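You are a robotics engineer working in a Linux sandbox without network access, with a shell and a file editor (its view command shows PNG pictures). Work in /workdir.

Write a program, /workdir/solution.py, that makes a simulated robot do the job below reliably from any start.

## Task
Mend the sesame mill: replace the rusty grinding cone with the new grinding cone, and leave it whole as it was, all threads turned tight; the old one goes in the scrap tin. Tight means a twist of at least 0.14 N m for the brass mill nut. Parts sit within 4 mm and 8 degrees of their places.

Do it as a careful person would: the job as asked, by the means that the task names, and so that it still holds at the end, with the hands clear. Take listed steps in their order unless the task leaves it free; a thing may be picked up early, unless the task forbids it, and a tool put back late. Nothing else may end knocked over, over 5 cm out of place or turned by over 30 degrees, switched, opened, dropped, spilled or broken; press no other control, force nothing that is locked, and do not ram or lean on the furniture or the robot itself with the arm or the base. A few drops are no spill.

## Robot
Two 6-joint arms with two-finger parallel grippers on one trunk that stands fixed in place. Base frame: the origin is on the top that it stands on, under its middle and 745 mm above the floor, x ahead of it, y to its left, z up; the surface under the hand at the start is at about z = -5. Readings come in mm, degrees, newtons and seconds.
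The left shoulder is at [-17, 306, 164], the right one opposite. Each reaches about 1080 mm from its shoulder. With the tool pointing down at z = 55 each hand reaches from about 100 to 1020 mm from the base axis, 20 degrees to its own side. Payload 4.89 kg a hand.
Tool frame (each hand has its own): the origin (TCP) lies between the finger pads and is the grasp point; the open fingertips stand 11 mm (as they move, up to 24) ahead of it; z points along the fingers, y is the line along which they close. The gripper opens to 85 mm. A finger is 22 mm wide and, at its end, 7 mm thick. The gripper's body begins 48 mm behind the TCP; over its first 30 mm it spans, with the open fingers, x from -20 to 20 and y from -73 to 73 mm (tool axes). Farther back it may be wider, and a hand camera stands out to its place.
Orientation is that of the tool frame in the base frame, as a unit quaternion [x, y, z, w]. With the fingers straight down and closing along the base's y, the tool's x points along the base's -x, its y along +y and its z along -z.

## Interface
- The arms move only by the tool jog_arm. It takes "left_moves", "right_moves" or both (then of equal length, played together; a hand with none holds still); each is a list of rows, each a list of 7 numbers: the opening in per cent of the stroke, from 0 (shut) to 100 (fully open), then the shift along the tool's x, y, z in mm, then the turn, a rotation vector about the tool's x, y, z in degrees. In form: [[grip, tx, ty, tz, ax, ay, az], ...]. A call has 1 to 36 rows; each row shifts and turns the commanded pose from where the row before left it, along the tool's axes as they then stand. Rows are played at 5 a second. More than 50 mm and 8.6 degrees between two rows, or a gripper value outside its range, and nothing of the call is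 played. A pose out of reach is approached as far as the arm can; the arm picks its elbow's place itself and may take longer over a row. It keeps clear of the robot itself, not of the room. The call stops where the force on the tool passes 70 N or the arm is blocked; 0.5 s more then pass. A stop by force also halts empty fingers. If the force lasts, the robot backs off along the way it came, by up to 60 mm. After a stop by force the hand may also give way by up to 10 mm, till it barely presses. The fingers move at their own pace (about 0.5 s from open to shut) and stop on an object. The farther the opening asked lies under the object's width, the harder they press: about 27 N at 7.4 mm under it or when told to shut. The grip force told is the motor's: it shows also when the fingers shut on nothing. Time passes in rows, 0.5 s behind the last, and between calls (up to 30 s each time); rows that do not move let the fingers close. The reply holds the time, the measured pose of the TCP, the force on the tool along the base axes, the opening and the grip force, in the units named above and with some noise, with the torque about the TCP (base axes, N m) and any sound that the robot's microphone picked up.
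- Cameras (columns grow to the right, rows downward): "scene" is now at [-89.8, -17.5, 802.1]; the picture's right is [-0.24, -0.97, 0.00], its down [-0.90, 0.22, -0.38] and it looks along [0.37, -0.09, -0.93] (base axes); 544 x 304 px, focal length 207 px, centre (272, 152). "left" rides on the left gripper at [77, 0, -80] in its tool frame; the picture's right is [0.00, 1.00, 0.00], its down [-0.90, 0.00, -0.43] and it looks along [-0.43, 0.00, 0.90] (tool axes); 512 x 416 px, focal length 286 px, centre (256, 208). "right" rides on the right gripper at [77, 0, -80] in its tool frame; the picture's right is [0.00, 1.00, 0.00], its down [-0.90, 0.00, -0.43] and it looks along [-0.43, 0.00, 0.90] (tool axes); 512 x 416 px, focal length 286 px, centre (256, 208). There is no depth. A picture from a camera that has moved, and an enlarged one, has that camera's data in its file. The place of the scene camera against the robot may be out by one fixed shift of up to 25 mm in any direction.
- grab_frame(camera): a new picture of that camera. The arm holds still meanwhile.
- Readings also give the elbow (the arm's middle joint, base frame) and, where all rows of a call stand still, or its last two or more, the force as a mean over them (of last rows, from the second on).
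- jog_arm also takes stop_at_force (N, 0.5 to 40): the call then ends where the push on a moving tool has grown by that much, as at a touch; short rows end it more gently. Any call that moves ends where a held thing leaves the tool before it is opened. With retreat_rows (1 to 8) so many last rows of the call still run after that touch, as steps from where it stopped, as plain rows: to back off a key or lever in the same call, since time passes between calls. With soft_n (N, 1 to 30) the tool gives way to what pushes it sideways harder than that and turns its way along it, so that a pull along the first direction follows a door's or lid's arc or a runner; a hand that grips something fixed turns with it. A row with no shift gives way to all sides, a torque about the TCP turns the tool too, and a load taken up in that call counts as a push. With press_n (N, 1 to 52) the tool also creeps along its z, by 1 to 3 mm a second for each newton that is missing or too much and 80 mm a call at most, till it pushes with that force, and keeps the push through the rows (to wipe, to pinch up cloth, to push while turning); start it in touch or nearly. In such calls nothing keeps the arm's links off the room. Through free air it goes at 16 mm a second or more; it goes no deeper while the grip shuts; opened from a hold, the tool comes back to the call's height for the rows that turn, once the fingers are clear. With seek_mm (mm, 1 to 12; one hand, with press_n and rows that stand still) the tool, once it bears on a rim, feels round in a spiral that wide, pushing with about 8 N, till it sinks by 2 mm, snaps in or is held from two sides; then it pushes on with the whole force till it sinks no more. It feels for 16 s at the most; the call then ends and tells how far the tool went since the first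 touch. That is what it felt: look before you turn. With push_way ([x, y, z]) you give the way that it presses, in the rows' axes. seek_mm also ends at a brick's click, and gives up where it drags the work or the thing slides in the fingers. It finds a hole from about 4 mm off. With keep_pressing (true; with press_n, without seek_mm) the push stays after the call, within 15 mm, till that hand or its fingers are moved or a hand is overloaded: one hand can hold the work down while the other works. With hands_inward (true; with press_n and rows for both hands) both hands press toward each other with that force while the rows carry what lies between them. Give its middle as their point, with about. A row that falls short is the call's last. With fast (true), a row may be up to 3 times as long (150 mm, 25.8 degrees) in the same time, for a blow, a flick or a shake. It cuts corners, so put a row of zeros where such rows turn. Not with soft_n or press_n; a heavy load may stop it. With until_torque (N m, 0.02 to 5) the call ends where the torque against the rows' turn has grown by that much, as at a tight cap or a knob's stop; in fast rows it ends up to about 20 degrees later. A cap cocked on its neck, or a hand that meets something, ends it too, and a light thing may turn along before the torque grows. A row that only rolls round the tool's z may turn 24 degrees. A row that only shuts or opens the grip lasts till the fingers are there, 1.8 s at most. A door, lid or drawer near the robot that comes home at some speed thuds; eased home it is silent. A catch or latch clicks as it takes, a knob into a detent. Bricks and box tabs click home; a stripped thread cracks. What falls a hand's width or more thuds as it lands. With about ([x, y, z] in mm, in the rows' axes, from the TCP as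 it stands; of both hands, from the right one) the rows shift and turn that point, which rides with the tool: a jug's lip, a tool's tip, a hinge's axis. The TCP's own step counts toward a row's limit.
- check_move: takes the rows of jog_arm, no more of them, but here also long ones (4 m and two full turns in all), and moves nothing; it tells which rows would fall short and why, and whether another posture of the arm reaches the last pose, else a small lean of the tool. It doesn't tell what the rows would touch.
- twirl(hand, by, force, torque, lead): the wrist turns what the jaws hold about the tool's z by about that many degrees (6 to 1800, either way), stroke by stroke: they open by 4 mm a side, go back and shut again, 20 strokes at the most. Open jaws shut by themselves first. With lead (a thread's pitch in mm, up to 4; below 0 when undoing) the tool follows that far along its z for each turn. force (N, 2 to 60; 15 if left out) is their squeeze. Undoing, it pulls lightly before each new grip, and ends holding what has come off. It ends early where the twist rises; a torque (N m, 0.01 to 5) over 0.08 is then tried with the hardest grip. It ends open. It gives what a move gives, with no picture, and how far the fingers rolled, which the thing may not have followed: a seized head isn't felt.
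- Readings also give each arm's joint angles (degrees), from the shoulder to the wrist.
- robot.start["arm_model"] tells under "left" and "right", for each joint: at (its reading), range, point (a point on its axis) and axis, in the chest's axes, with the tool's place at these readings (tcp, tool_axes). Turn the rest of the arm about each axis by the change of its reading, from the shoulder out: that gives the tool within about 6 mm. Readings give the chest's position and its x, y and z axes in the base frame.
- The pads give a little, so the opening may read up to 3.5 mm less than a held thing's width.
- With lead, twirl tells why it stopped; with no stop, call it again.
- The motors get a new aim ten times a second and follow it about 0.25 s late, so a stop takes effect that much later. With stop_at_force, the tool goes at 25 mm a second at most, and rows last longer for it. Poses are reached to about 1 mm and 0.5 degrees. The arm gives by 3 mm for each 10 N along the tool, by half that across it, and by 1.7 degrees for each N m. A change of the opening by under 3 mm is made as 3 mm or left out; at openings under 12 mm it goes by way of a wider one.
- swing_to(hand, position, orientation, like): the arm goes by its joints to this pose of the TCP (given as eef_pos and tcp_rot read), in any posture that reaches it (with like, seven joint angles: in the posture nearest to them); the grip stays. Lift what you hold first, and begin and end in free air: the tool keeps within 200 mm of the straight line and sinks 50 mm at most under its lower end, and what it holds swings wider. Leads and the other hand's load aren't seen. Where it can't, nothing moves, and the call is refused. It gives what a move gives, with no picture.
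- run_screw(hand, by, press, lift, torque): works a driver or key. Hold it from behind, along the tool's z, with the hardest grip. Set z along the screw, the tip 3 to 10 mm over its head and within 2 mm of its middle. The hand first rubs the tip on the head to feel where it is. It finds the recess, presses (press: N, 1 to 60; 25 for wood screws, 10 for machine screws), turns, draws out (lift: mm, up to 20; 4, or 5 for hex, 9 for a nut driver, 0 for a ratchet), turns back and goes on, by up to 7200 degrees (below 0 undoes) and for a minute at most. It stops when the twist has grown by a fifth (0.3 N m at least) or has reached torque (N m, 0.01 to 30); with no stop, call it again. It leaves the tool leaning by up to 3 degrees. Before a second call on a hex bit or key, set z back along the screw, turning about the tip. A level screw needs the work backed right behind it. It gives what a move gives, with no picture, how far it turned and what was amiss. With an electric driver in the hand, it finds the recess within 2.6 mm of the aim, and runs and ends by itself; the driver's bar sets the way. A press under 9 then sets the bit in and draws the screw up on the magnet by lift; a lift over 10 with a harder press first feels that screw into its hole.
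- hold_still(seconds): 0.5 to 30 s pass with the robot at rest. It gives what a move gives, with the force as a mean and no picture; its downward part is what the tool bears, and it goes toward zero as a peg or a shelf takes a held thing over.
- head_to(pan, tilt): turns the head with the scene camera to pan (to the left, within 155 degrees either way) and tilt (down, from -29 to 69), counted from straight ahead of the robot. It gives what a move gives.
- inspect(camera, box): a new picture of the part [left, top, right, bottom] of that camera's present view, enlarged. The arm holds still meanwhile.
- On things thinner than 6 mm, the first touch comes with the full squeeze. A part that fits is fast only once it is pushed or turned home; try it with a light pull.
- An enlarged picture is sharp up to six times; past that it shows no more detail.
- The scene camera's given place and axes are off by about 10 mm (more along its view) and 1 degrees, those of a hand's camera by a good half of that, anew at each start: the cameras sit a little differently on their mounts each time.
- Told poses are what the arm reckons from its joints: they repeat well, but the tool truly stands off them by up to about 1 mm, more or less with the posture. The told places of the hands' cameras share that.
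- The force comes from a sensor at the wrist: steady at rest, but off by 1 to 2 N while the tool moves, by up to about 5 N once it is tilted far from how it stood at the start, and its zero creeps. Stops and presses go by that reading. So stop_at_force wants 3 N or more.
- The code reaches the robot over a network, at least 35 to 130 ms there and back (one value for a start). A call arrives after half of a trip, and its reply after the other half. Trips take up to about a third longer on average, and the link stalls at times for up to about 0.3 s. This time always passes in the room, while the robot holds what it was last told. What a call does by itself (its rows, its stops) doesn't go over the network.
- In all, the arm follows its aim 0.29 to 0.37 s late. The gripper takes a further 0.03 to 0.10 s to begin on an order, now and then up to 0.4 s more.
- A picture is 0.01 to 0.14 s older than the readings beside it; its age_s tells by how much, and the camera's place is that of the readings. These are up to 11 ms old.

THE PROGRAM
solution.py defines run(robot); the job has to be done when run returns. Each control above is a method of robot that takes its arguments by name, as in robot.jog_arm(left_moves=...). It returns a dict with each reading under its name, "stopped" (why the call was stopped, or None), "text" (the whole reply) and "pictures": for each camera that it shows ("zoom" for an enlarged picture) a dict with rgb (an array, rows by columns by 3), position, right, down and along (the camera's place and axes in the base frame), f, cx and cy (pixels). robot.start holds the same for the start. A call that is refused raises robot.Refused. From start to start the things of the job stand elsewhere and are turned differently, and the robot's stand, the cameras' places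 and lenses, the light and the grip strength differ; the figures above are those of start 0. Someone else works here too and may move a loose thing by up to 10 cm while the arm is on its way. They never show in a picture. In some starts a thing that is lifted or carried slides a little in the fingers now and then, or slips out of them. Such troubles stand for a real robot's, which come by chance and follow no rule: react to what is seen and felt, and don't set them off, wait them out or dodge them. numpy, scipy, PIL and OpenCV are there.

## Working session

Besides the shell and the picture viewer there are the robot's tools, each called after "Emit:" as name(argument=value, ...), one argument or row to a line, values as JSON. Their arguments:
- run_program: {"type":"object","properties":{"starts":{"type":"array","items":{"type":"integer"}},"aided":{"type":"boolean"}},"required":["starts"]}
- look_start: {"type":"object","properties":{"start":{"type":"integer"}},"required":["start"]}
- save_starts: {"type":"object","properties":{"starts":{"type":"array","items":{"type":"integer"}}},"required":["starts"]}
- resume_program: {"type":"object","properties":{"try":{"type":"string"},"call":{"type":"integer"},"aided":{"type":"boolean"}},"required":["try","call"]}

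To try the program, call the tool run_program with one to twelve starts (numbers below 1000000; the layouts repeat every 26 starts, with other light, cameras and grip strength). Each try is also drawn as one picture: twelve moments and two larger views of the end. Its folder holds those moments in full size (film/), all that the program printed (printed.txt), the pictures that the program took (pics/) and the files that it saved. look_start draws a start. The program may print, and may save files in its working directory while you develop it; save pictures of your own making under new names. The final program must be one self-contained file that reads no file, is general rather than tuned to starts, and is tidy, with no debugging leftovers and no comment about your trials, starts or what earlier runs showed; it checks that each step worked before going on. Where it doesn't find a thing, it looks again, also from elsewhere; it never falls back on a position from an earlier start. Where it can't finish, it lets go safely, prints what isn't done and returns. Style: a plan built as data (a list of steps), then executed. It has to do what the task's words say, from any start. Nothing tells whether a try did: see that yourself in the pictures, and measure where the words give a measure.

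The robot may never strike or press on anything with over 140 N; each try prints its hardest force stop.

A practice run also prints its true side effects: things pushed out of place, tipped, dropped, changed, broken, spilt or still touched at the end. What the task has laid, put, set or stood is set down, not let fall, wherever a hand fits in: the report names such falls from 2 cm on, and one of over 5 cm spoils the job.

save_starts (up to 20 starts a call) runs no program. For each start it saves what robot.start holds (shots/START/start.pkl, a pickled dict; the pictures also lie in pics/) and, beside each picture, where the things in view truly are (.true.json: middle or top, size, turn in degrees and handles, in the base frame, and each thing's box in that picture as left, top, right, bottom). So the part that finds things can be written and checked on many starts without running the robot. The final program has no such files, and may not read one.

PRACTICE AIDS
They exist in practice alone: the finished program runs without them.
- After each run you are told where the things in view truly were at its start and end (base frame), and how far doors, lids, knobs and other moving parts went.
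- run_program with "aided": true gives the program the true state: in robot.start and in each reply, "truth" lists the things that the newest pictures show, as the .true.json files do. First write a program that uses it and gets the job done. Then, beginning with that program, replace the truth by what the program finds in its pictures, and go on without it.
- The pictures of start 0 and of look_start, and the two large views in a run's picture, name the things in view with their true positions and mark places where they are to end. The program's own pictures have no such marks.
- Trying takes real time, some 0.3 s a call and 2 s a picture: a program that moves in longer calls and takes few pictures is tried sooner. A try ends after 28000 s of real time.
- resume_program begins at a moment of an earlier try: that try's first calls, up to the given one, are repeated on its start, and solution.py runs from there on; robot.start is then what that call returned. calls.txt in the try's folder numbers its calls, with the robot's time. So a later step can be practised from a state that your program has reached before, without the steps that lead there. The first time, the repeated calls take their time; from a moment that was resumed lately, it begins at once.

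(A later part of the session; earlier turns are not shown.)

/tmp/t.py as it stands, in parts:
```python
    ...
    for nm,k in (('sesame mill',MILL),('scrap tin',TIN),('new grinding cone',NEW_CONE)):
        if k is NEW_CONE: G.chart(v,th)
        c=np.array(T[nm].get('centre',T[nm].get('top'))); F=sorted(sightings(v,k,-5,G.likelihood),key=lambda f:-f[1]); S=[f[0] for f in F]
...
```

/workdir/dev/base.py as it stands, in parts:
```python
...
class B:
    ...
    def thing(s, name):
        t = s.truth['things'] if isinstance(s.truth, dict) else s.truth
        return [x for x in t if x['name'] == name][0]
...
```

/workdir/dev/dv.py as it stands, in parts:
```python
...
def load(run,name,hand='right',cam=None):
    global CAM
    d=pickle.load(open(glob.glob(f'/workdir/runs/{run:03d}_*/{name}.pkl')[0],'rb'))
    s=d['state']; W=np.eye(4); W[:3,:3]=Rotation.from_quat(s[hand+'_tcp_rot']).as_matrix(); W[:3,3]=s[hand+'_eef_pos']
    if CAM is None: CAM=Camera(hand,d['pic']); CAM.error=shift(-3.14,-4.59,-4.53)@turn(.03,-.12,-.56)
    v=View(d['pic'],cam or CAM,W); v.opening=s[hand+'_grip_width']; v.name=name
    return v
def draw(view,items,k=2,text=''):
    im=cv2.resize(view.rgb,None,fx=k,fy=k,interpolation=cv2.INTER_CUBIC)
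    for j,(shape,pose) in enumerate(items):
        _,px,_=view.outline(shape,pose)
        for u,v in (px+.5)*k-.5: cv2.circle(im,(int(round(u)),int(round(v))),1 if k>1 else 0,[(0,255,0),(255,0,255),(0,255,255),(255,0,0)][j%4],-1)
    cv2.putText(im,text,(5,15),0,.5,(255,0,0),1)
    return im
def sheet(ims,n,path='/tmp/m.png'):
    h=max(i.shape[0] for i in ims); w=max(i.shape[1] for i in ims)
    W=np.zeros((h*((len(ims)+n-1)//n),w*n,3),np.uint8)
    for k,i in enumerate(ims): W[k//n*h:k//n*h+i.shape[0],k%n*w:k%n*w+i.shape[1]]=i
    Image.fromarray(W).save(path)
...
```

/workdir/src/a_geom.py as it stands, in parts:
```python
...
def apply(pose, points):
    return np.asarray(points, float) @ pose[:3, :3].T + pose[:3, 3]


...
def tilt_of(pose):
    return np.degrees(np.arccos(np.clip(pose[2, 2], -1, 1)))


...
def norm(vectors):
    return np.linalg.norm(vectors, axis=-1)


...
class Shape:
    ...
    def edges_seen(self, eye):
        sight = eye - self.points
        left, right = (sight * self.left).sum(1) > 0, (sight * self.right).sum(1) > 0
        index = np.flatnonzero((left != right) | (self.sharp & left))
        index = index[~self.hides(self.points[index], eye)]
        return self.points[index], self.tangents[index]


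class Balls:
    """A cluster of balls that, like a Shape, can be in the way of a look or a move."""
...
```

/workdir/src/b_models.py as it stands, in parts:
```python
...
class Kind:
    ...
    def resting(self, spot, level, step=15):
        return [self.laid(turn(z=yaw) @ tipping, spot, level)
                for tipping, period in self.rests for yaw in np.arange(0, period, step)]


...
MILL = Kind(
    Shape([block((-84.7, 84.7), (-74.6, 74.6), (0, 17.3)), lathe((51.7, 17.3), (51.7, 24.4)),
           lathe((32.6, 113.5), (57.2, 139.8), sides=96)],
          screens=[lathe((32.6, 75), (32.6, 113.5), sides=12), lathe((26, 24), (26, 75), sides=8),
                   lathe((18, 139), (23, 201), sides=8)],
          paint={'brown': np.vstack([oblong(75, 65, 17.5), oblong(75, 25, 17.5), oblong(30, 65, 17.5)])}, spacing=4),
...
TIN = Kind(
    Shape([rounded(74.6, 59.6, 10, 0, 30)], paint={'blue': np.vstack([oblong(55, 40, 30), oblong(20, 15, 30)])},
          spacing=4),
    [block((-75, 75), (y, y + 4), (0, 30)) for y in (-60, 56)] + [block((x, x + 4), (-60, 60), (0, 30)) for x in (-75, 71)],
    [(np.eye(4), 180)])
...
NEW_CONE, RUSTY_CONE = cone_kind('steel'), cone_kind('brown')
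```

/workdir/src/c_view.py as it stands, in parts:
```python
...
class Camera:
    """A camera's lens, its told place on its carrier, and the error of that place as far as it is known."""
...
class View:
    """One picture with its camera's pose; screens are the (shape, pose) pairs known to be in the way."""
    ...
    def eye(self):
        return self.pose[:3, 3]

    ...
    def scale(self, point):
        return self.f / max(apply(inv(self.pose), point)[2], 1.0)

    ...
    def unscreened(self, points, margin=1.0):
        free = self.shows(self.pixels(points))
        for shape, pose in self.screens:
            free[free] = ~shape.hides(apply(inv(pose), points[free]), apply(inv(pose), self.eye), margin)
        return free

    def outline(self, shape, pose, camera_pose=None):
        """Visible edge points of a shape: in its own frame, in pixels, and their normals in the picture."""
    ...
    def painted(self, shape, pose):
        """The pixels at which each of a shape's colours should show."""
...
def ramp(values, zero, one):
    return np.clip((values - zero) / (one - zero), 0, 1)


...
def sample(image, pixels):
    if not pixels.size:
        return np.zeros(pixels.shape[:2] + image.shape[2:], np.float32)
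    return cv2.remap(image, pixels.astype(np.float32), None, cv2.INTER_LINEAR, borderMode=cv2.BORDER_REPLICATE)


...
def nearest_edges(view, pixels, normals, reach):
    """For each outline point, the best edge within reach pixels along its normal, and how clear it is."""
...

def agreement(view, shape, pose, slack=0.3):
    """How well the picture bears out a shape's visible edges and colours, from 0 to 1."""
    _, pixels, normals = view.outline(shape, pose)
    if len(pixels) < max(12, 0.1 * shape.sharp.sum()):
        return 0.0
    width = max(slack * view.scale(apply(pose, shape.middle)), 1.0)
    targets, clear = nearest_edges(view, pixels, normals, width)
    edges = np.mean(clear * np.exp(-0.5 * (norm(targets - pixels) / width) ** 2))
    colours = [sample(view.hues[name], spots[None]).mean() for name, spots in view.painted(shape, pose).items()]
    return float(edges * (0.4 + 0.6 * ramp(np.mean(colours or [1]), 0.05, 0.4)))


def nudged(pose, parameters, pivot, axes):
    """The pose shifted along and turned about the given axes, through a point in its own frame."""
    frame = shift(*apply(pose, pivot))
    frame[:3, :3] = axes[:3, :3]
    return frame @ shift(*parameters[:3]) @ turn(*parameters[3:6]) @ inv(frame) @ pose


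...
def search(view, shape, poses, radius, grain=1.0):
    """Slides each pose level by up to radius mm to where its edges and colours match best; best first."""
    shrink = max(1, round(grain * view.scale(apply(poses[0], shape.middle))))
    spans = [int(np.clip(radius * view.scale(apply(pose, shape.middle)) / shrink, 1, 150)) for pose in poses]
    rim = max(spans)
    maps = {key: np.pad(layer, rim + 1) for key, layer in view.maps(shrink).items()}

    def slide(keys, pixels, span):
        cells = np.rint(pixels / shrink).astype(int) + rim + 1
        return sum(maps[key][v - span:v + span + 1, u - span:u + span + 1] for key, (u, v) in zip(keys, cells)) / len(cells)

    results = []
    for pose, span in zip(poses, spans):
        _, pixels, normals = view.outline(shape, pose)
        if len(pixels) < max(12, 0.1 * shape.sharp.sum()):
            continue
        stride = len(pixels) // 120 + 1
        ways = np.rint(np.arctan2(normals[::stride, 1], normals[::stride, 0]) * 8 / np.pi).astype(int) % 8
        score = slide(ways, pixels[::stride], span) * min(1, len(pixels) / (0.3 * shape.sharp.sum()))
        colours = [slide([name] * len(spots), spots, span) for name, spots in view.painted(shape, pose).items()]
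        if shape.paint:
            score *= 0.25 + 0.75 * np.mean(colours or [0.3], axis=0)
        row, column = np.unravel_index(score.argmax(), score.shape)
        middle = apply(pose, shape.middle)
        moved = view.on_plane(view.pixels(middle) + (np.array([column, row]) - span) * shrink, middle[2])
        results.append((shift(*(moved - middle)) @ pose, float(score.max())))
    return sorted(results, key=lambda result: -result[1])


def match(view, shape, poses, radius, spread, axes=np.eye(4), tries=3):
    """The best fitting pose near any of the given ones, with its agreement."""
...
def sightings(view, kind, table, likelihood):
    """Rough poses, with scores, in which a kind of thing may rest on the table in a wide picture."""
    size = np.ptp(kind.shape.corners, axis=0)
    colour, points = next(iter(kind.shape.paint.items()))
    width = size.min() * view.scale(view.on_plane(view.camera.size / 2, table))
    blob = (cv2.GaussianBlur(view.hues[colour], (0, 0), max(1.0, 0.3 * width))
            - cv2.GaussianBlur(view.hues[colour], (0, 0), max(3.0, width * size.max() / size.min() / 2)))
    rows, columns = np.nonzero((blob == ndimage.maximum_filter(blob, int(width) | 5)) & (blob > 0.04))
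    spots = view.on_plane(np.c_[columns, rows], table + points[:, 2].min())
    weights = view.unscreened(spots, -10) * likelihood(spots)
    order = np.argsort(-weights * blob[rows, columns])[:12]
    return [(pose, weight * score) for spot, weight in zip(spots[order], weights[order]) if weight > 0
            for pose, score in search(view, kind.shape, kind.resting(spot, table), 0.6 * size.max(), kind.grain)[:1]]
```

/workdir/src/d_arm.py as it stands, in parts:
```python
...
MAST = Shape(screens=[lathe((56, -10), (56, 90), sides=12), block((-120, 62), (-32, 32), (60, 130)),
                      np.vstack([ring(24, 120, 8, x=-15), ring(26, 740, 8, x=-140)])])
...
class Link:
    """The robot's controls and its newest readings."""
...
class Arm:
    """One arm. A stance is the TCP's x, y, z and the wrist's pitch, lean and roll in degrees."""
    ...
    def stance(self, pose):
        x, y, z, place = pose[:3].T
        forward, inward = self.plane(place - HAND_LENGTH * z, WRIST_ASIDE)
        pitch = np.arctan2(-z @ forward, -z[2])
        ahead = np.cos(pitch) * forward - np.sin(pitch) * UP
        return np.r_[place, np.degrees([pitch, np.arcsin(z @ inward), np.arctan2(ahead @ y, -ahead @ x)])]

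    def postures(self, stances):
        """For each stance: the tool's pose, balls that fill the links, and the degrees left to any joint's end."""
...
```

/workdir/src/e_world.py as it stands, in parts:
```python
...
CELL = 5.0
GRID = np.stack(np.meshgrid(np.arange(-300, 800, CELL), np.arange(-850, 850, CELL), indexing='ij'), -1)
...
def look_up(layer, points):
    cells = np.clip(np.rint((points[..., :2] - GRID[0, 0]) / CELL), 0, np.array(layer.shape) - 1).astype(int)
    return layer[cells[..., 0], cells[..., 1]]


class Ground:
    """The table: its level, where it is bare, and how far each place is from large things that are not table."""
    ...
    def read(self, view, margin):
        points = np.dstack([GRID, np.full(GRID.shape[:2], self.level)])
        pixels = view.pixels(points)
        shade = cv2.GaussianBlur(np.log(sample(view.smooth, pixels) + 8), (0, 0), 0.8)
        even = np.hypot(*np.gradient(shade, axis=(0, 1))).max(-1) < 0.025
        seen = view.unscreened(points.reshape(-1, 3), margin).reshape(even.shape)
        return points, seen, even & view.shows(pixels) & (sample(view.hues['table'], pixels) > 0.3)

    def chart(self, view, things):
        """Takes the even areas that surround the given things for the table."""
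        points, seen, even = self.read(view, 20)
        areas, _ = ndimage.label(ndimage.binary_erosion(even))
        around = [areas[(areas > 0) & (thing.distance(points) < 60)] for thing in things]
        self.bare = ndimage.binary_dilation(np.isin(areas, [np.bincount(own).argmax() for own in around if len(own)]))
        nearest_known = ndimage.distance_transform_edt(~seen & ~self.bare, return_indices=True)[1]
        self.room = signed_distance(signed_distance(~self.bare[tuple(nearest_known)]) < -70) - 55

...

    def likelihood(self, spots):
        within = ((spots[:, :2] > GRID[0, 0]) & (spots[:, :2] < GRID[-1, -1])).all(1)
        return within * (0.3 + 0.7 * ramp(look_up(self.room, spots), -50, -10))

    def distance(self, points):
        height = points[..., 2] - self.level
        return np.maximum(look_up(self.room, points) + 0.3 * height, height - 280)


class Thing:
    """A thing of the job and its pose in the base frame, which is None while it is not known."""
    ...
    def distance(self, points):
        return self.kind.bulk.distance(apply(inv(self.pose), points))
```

View /tmp/m.png

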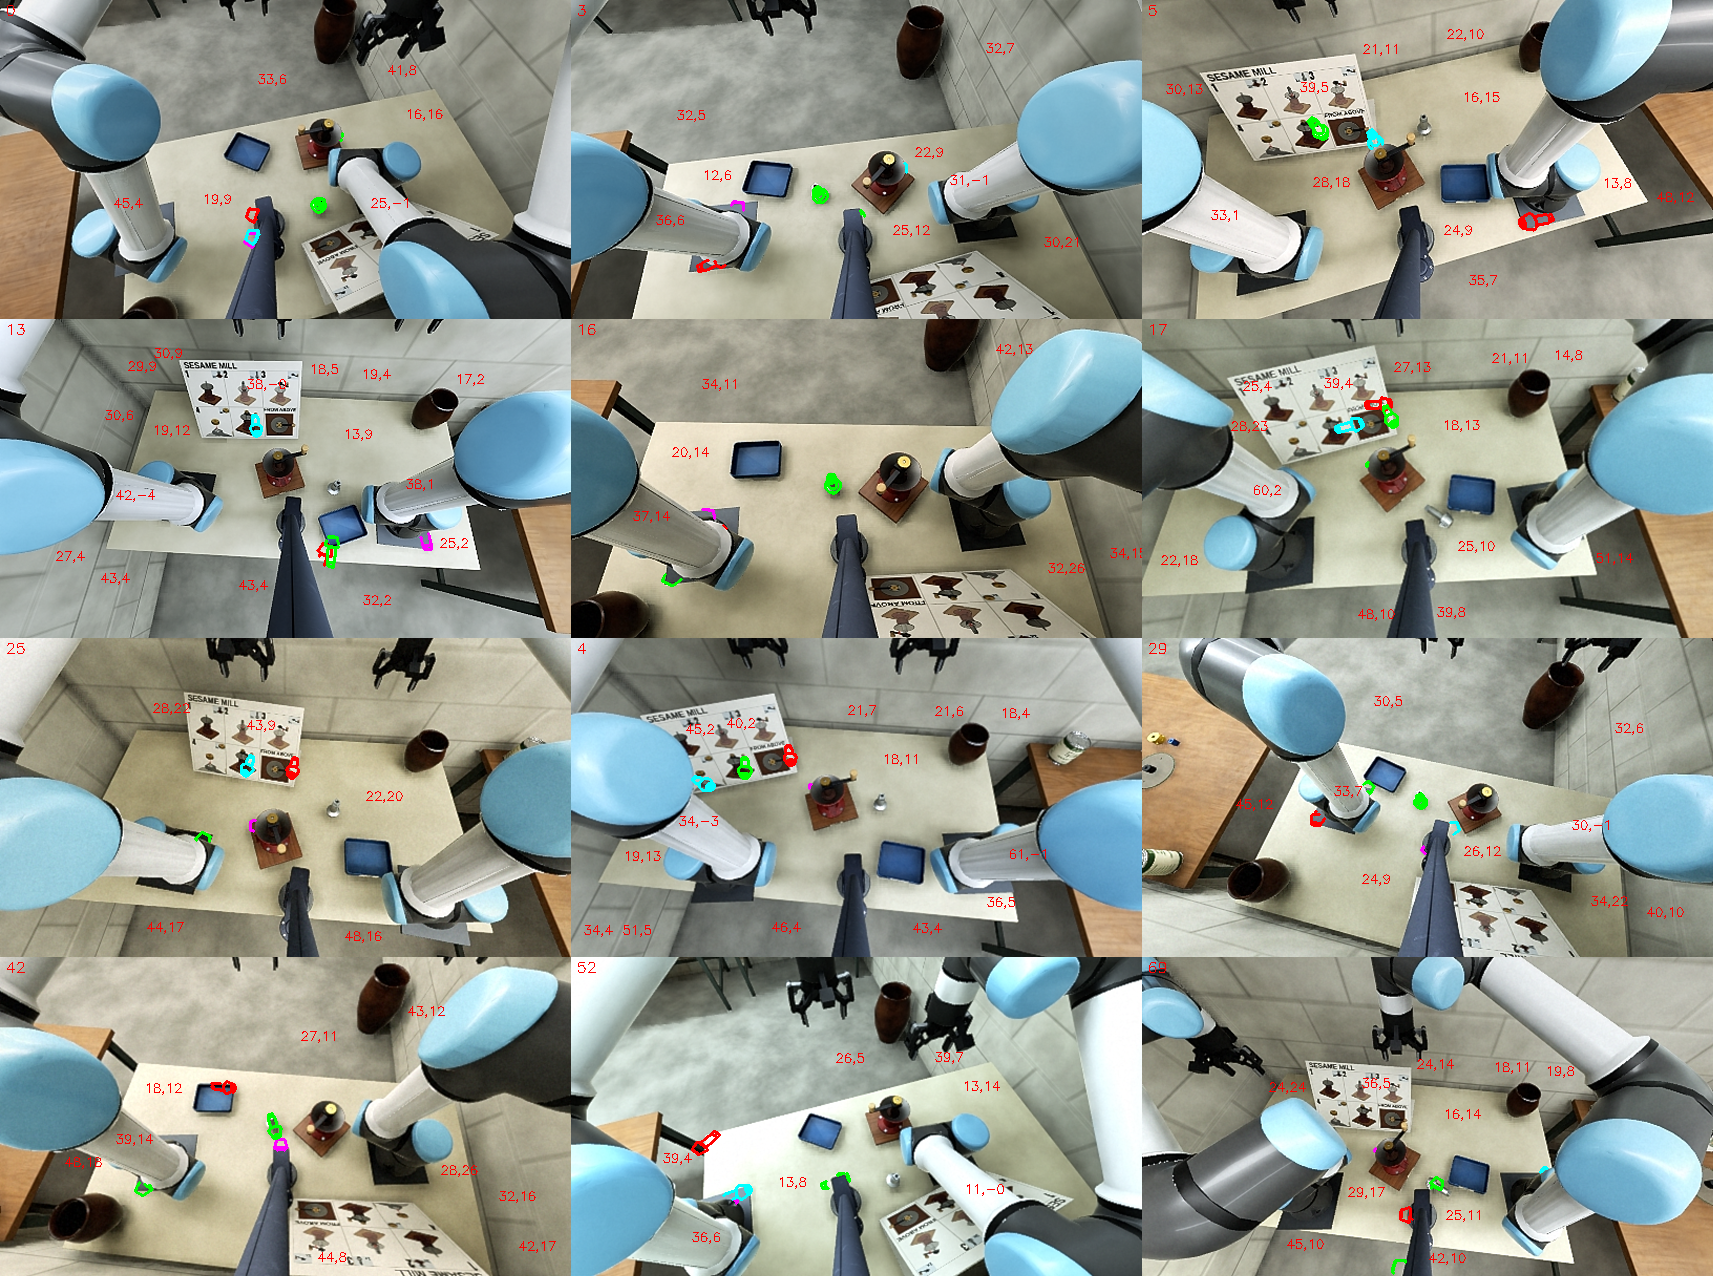

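```bash
cd /workdir && python - <<'E'
s=open('src/c_view.py').read()
a=s.index('def agreement'); b=s.index('def nudged')
s=s[:a]+'''def exposure(view, shape, pose):
    """1 where enough of a shape is in view to judge it, falling to 0 where it is nearly hidden."""
    points, _ = shape.edges_seen(apply(inv(pose), view.eye))
    return float(ramp(view.unscreened(apply(pose, points)).sum() / (len(points) + 1), 0.15, 0.55))


def agreement(view, shape, pose, slack=0.3):
    """How well the picture bears out a shape's visible edges and colours, from 0 to 1."""
    _, pixels, normals = view.outline(shape, pose)
    if len(pixels) < 12:
        return 0.0
    width = max(slack * view.scale(apply(pose, shape.middle)), 1.0)
    targets, clear = nearest_edges(view, pixels, normals, width)
    edges = np.mean(clear * np.exp(-0.5 * (norm(targets - pixels) / width) ** 2))
    colours = [sample(view.hues[name], spots[None]).mean() for name, spots in view.painted(shape, pose).items()]
    return float(edges * (0.4 + 0.6 * ramp(np.mean(colours or [1]), 0.05, 0.4))) * exposure(view, shape, pose)


'''+s[b:]
s=s.replace("        if len(pixels) < max(12, 0.1 * shape.sharp.sum()):\n            continue","        if len(pixels) < 12:\n            continue")
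s=s.replace(" * min(1, len(pixels) / (0.3 * shape.sharp.sum()))"," * exposure(view, shape, pose)")
a=s.index('    weights = view.unscreened(spots')
s=s[:a]+'''    weights = view.unscreened(spots, -10) * likelihood(spots) * blob[rows, columns]
    found = []
    for spot in spots[np.argsort(-weights)[:min(8, np.count_nonzero(weights))]]:
        rough = search(view, kind.shape, kind.resting(spot, table), 0.6 * size.max(), kind.grain)[:3]
        found += search(view, kind.shape, [pose for pose, _ in rough], kind.grain, kind.grain)[:1] if rough else []
    return [(pose, score * float(likelihood(apply(pose, kind.shape.middle)))) for pose, score in found]
'''
open('src/c_view.py','w').write(s)
s=open('src/e_world.py').read()
s=s.replace('''        around = [areas[(areas > 0) & (thing.distance(points) < 60)] for thing in things]
        self.bare = ndimage.binary_dilation(np.isin(areas, [np.bincount(own).argmax() for own in around if len(own)]))
''','''        near = np.min([thing.distance(points) for thing in things], axis=0) < 45
        self.bare = ndimage.binary_dilation(np.isin(areas, 1 + np.flatnonzero(np.bincount(areas[near])[1:] > 15)))
''')
a=s.index('    def likelihood'); b=s.index('    def distance')
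s=s[:a]+'''    def likelihood(self, spots):
        """How likely a thing is to be met at these spots: most with bare table around them."""
        within = ((spots[..., :2] > GRID[0, 0]) & (spots[..., :2] < GRID[-1, -1])).all(-1)
        surround = cv2.GaussianBlur(self.bare.astype(np.float32), (0, 0), 40 / CELL)
        return within * (0.25 + 0.75 * ramp(look_up(surround, spots), 0.05, 0.45))

'''+s[b:]
open('src/e_world.py','w').write(s)
E
cat > /tmp/t3.py <<'E'
import sys, json, os, time; sys.path.insert(0,'/workdir/dev')
from dv import *
from e_world import *
class R: pass
ims=[]
for d in sorted(glob.glob('runs/011_*')):
    s=int(d.split('start')[1])
    r=R(); r.start=st=pickle.load(open(f'shots/{s}/start.pkl','rb')); L=Link(r); p=pickle.load(open(d+'/s.pkl','rb'))['pic']
    T={t['name']:t for t in json.load(open(f'shots/{s}/pics/000_scene.true.json'))['things']}
    scr=[(MAST,np.eye(4))]
    for n in ('left','right'):
        a=Arm(L,n); _,B,sl=a.postures(a.stance(a.pose)[None]); scr.append((Balls(B[...,:3],B[...,3]),np.eye(4)))
    cam=Camera('scene',p); v=View(p,cam,None,scr); G=Ground(); th=[]
    for nm,k in (('sesame mill',MILL),('scrap tin',TIN)):
        F=sorted(sightings(v,k,-5,G.likelihood),key=lambda f:-f[1]); t=Thing(nm,k); t.pose=F[0][0]; th.append(t); v.screens.append((k.bulk,t.pose))
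    G.chart(v,th+[MAST]); k=NEW_CONE; c=np.array(T['new grinding cone']['centre'])
    F=sorted(sightings(v,k,-5,G.likelihood),key=lambda f:-f[1])
    print(s,'wide',[f"{norm((apply(q,k.shape.middle)-c)[:2]):.0f}mm {sc:.2f} T{tilt_of(q):.0f}" for q,sc in F[:4]])
    F=[]; t0=time.time()
    for i in range(4):
        w=View(pickle.load(open(d+f'/t{i}.pkl','rb'))['pic'],cam,None,v.screens); F+=[(*f,w) for f in sightings(w,k,-5,G.likelihood)]
    F.sort(key=lambda f:-f[1]); o=[]
    for q,sc,w in F[:4]:
        q2,ag=match(w,k.shape,k.resting(apply(q,k.shape.middle),-5),20,(10,10,10,1,1,10)); o.append(f"{norm((apply(q,k.shape.middle)-c)[:2]):.0f}mm {sc:.2f} T{tilt_of(q):.0f} ag{ag:.2f}")
    print('    tile',o,f'{time.time()-t0:.1f}s')
    ims.append(draw(F[0][2],[(k.shape,F[0][0])],1,str(s)))
sheet(ims,3)
E
python /tmp/t3.py; cp /tmp/m.png /tmp/m1.png; sed -i 's/G.chart(v,th)/G.chart(v,th+[MAST])/' /tmp/t.py; python /tmp/t.py | grep '!'
```

```text
0 wide ['16mm 0.30 T0', '223mm 0.29 T102', '241mm 0.17 T102', '228mm 0.10 T102']
    tile ['18mm 0.53 T0 ag0.72', '228mm 0.35 T102 ag0.37', '228mm 0.28 T102 ag0.33', '226mm 0.26 T102 ag0.29'] 4.7s
1 wide ['21mm 0.25 T0', '389mm 0.12 T102', '482mm 0.12 T102', '305mm 0.11 T0']
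    tile ['22mm 0.47 T0 ag0.62', '604mm 0.19 T102 ag0.27', '466mm 0.19 T102 ag0.33', '295mm 0.13 T0 ag0.34'] 4.6s
12 wide ['7mm 0.44 T0', '391mm 0.31 T102', '19mm 0.23 T102', '218mm 0.22 T102']
    tile ['8mm 0.58 T0 ag0.70', '3mm 0.36 T0 ag0.69', '482mm 0.24 T102 ag0.24', '595mm 0.20 T102 ag0.28'] 3.7s
121 wide ['277mm 0.18 T0', '313mm 0.14 T102', '478mm 0.13 T102', '446mm 0.11 T102']
    tile ['318mm 0.26 T102 ag0.46', '318mm 0.24 T102 ag0.40', '279mm 0.18 T0 ag0.15', '199mm 0.16 T102 ag0.16'] 4.7s
14 wide ['19mm 0.47 T0', '299mm 0.21 T102', '300mm 0.20 T102', '255mm 0.19 T102']
    tile ['18mm 0.70 T0 ag0.63', '222mm 0.35 T0 ag0.37', '219mm 0.34 T0 ag0.37', '222mm 0.34 T0 ag0.36'] 3.4s
15 wide ['28mm 0.41 T0', '379mm 0.20 T102', '380mm 0.20 T102', '635mm 0.12 T102']
    tile ['27mm 0.70 T0 ag0.58', '28mm 0.65 T0 ag0.63', '380mm 0.22 T0 ag0.26', '296mm 0.20 T0 ag0.34'] 4.2s
16 wide ['21mm 0.40 T0', '103mm 0.26 T102', '717mm 0.21 T102', '339mm 0.12 T102']
    tile ['18mm 0.61 T0 ag0.81', '18mm 0.60 T0 ag0.82', '19mm 0.60 T0 ag0.76', '20mm 0.56 T0 ag0.75'] 3.7s
17 wide ['230mm 0.16 T102', '233mm 0.16 T0', '34mm 0.15 T0', '331mm 0.13 T0']
    tile ['30mm 0.21 T0 ag0.46', '374mm 0.15 T102 ag0.35', '374mm 0.15 T102 ag0.35', '418mm 0.14 T102 ag0.38'] 4.5s
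22 wide ['8mm 0.35 T0', '659mm 0.18 T102', '191mm 0.14 T0', '544mm 0.13 T102']
    tile ['8mm 0.51 T0 ag0.76', '424mm 0.16 T102 ag0.16', '131mm 0.15 T102 ag0.31', '516mm 0.15 T102 ag0.23'] 4.7s
3 wide ['24mm 0.41 T0', '390mm 0.16 T102', '171mm 0.14 T102', '382mm 0.10 T102']
    tile ['19mm 0.77 T0 ag0.81', '27mm 0.37 T0 ag0.82', '58mm 0.18 T102 ag0.18', '167mm 0.17 T102 ag0.24'] 3.1s
5 wide ['11mm 0.22 T0', '462mm 0.11 T102', '251mm 0.11 T102', '403mm 0.11 T102']
    tile ['11mm 0.47 T0 ag0.62', '544mm 0.26 T102 ag0.33', '334mm 0.24 T102 ag0.32', '193mm 0.20 T102 ag0.38'] 3.5s
7 wide ['3mm 0.39 T0', '267mm 0.25 T102', '438mm 0.16 T0', '438mm 0.15 T0']
    tile ['3mm 0.57 T0 ag0.71', '3mm 0.46 T0 ag0.60', '247mm 0.29 T102 ag0.34', '364mm 0.19 T102 ag0.30'] 4.0s
! 0 0/3 17mm sc 0.16 other 0.04 tilt0 | 0/5 19mm sc 0.22 other 0.02 tilt0 | 1/7 17mm sc 0.31 other 0.38 tilt0 1.4s
! 9 0/7 10mm sc 0.17 other 0.09 tilt0 | 0/4 13mm sc 0.21 other 0.00 tilt0 | 2/7 15mm sc 0.24 other 0.28 tilt0 1.7s
! 13 0/4 7mm sc 0.14 other 0.07 tilt0 | 0/4 4mm sc 0.22 other 0.00 tilt0 | 1/7 8mm sc 0.20 other 0.33 tilt0 1.5s
! 39 0/4 5mm sc 0.15 other 0.08 tilt0 | 0/4 1mm sc 0.20 other 0.00 tilt0 | 5/6 3mm sc 0.18 other 0.40 tilt0 1.5s
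! 40 0/5 13mm sc 0.17 other 0.09 tilt0 | 0/4 9mm sc 0.23 other 0.00 tilt0 | 1/7 13mm sc 0.32 other 0.33 tilt0 1.6s
! 42 0/6 8mm sc 0.18 other 0.08 tilt0 | 0/2 16mm sc 0.20 other 0.00 tilt0 | 1/8 6mm sc 0.31 other 0.33 tilt102 1.5s
! 43 0/7 20mm sc 0.18 other 0.08 tilt0 | 0/4 25mm sc 0.23 other 0.00 tilt0 | 4/8 41mm sc 0.18 other 0.27 tilt0 1.7s
! 46 0/2 29mm sc 0.18 other 0.08 tilt0 | 0/4 32mm sc 0.22 other 0.00 tilt0 | 1/8 34mm sc 0.16 other 0.17 tilt0 1.4s
! 52 0/4 12mm sc 0.15 other 0.05 tilt0 | 0/8 12mm sc 0.22 other 0.03 tilt0 | 1/8 9mm sc 0.29 other 0.39 tilt0 1.6s
! 69 0/7 26mm sc 0.19 other 0.07 tilt0 | 0/8 28mm sc 0.23 other 0.10 tilt0 | -1/7 369mm sc 0.02 other 0.20 tilt102 1.8s
! 95 0/7 10mm sc 0.18 other 0.08 tilt0 | 0/4 17mm sc 0.23 other 0.00 tilt0 | 1/8 13mm sc 0.31 other 0.32 tilt0 1.7s
! 121 0/6 25mm sc 0.15 other 0.08 tilt0 | 0/4 16mm sc 0.21 other 0.00 tilt0 | -1/7 810mm sc 0.07 other 0.17 tilt102 1.7s
! 147 0/6 13mm sc 0.16 other 0.07 tilt0 | 0/4 16mm sc 0.22 other 0.00 tilt0 | 7/8 40mm sc 0.06 other 0.14 tilt102 1.7s
! 173 0/7 5mm sc 0.18 other 0.07 tilt0 | 0/7 6mm sc 0.23 other 0.05 tilt0 | 2/8 4mm sc 0.15 other 0.17 tilt0 1.8s
```

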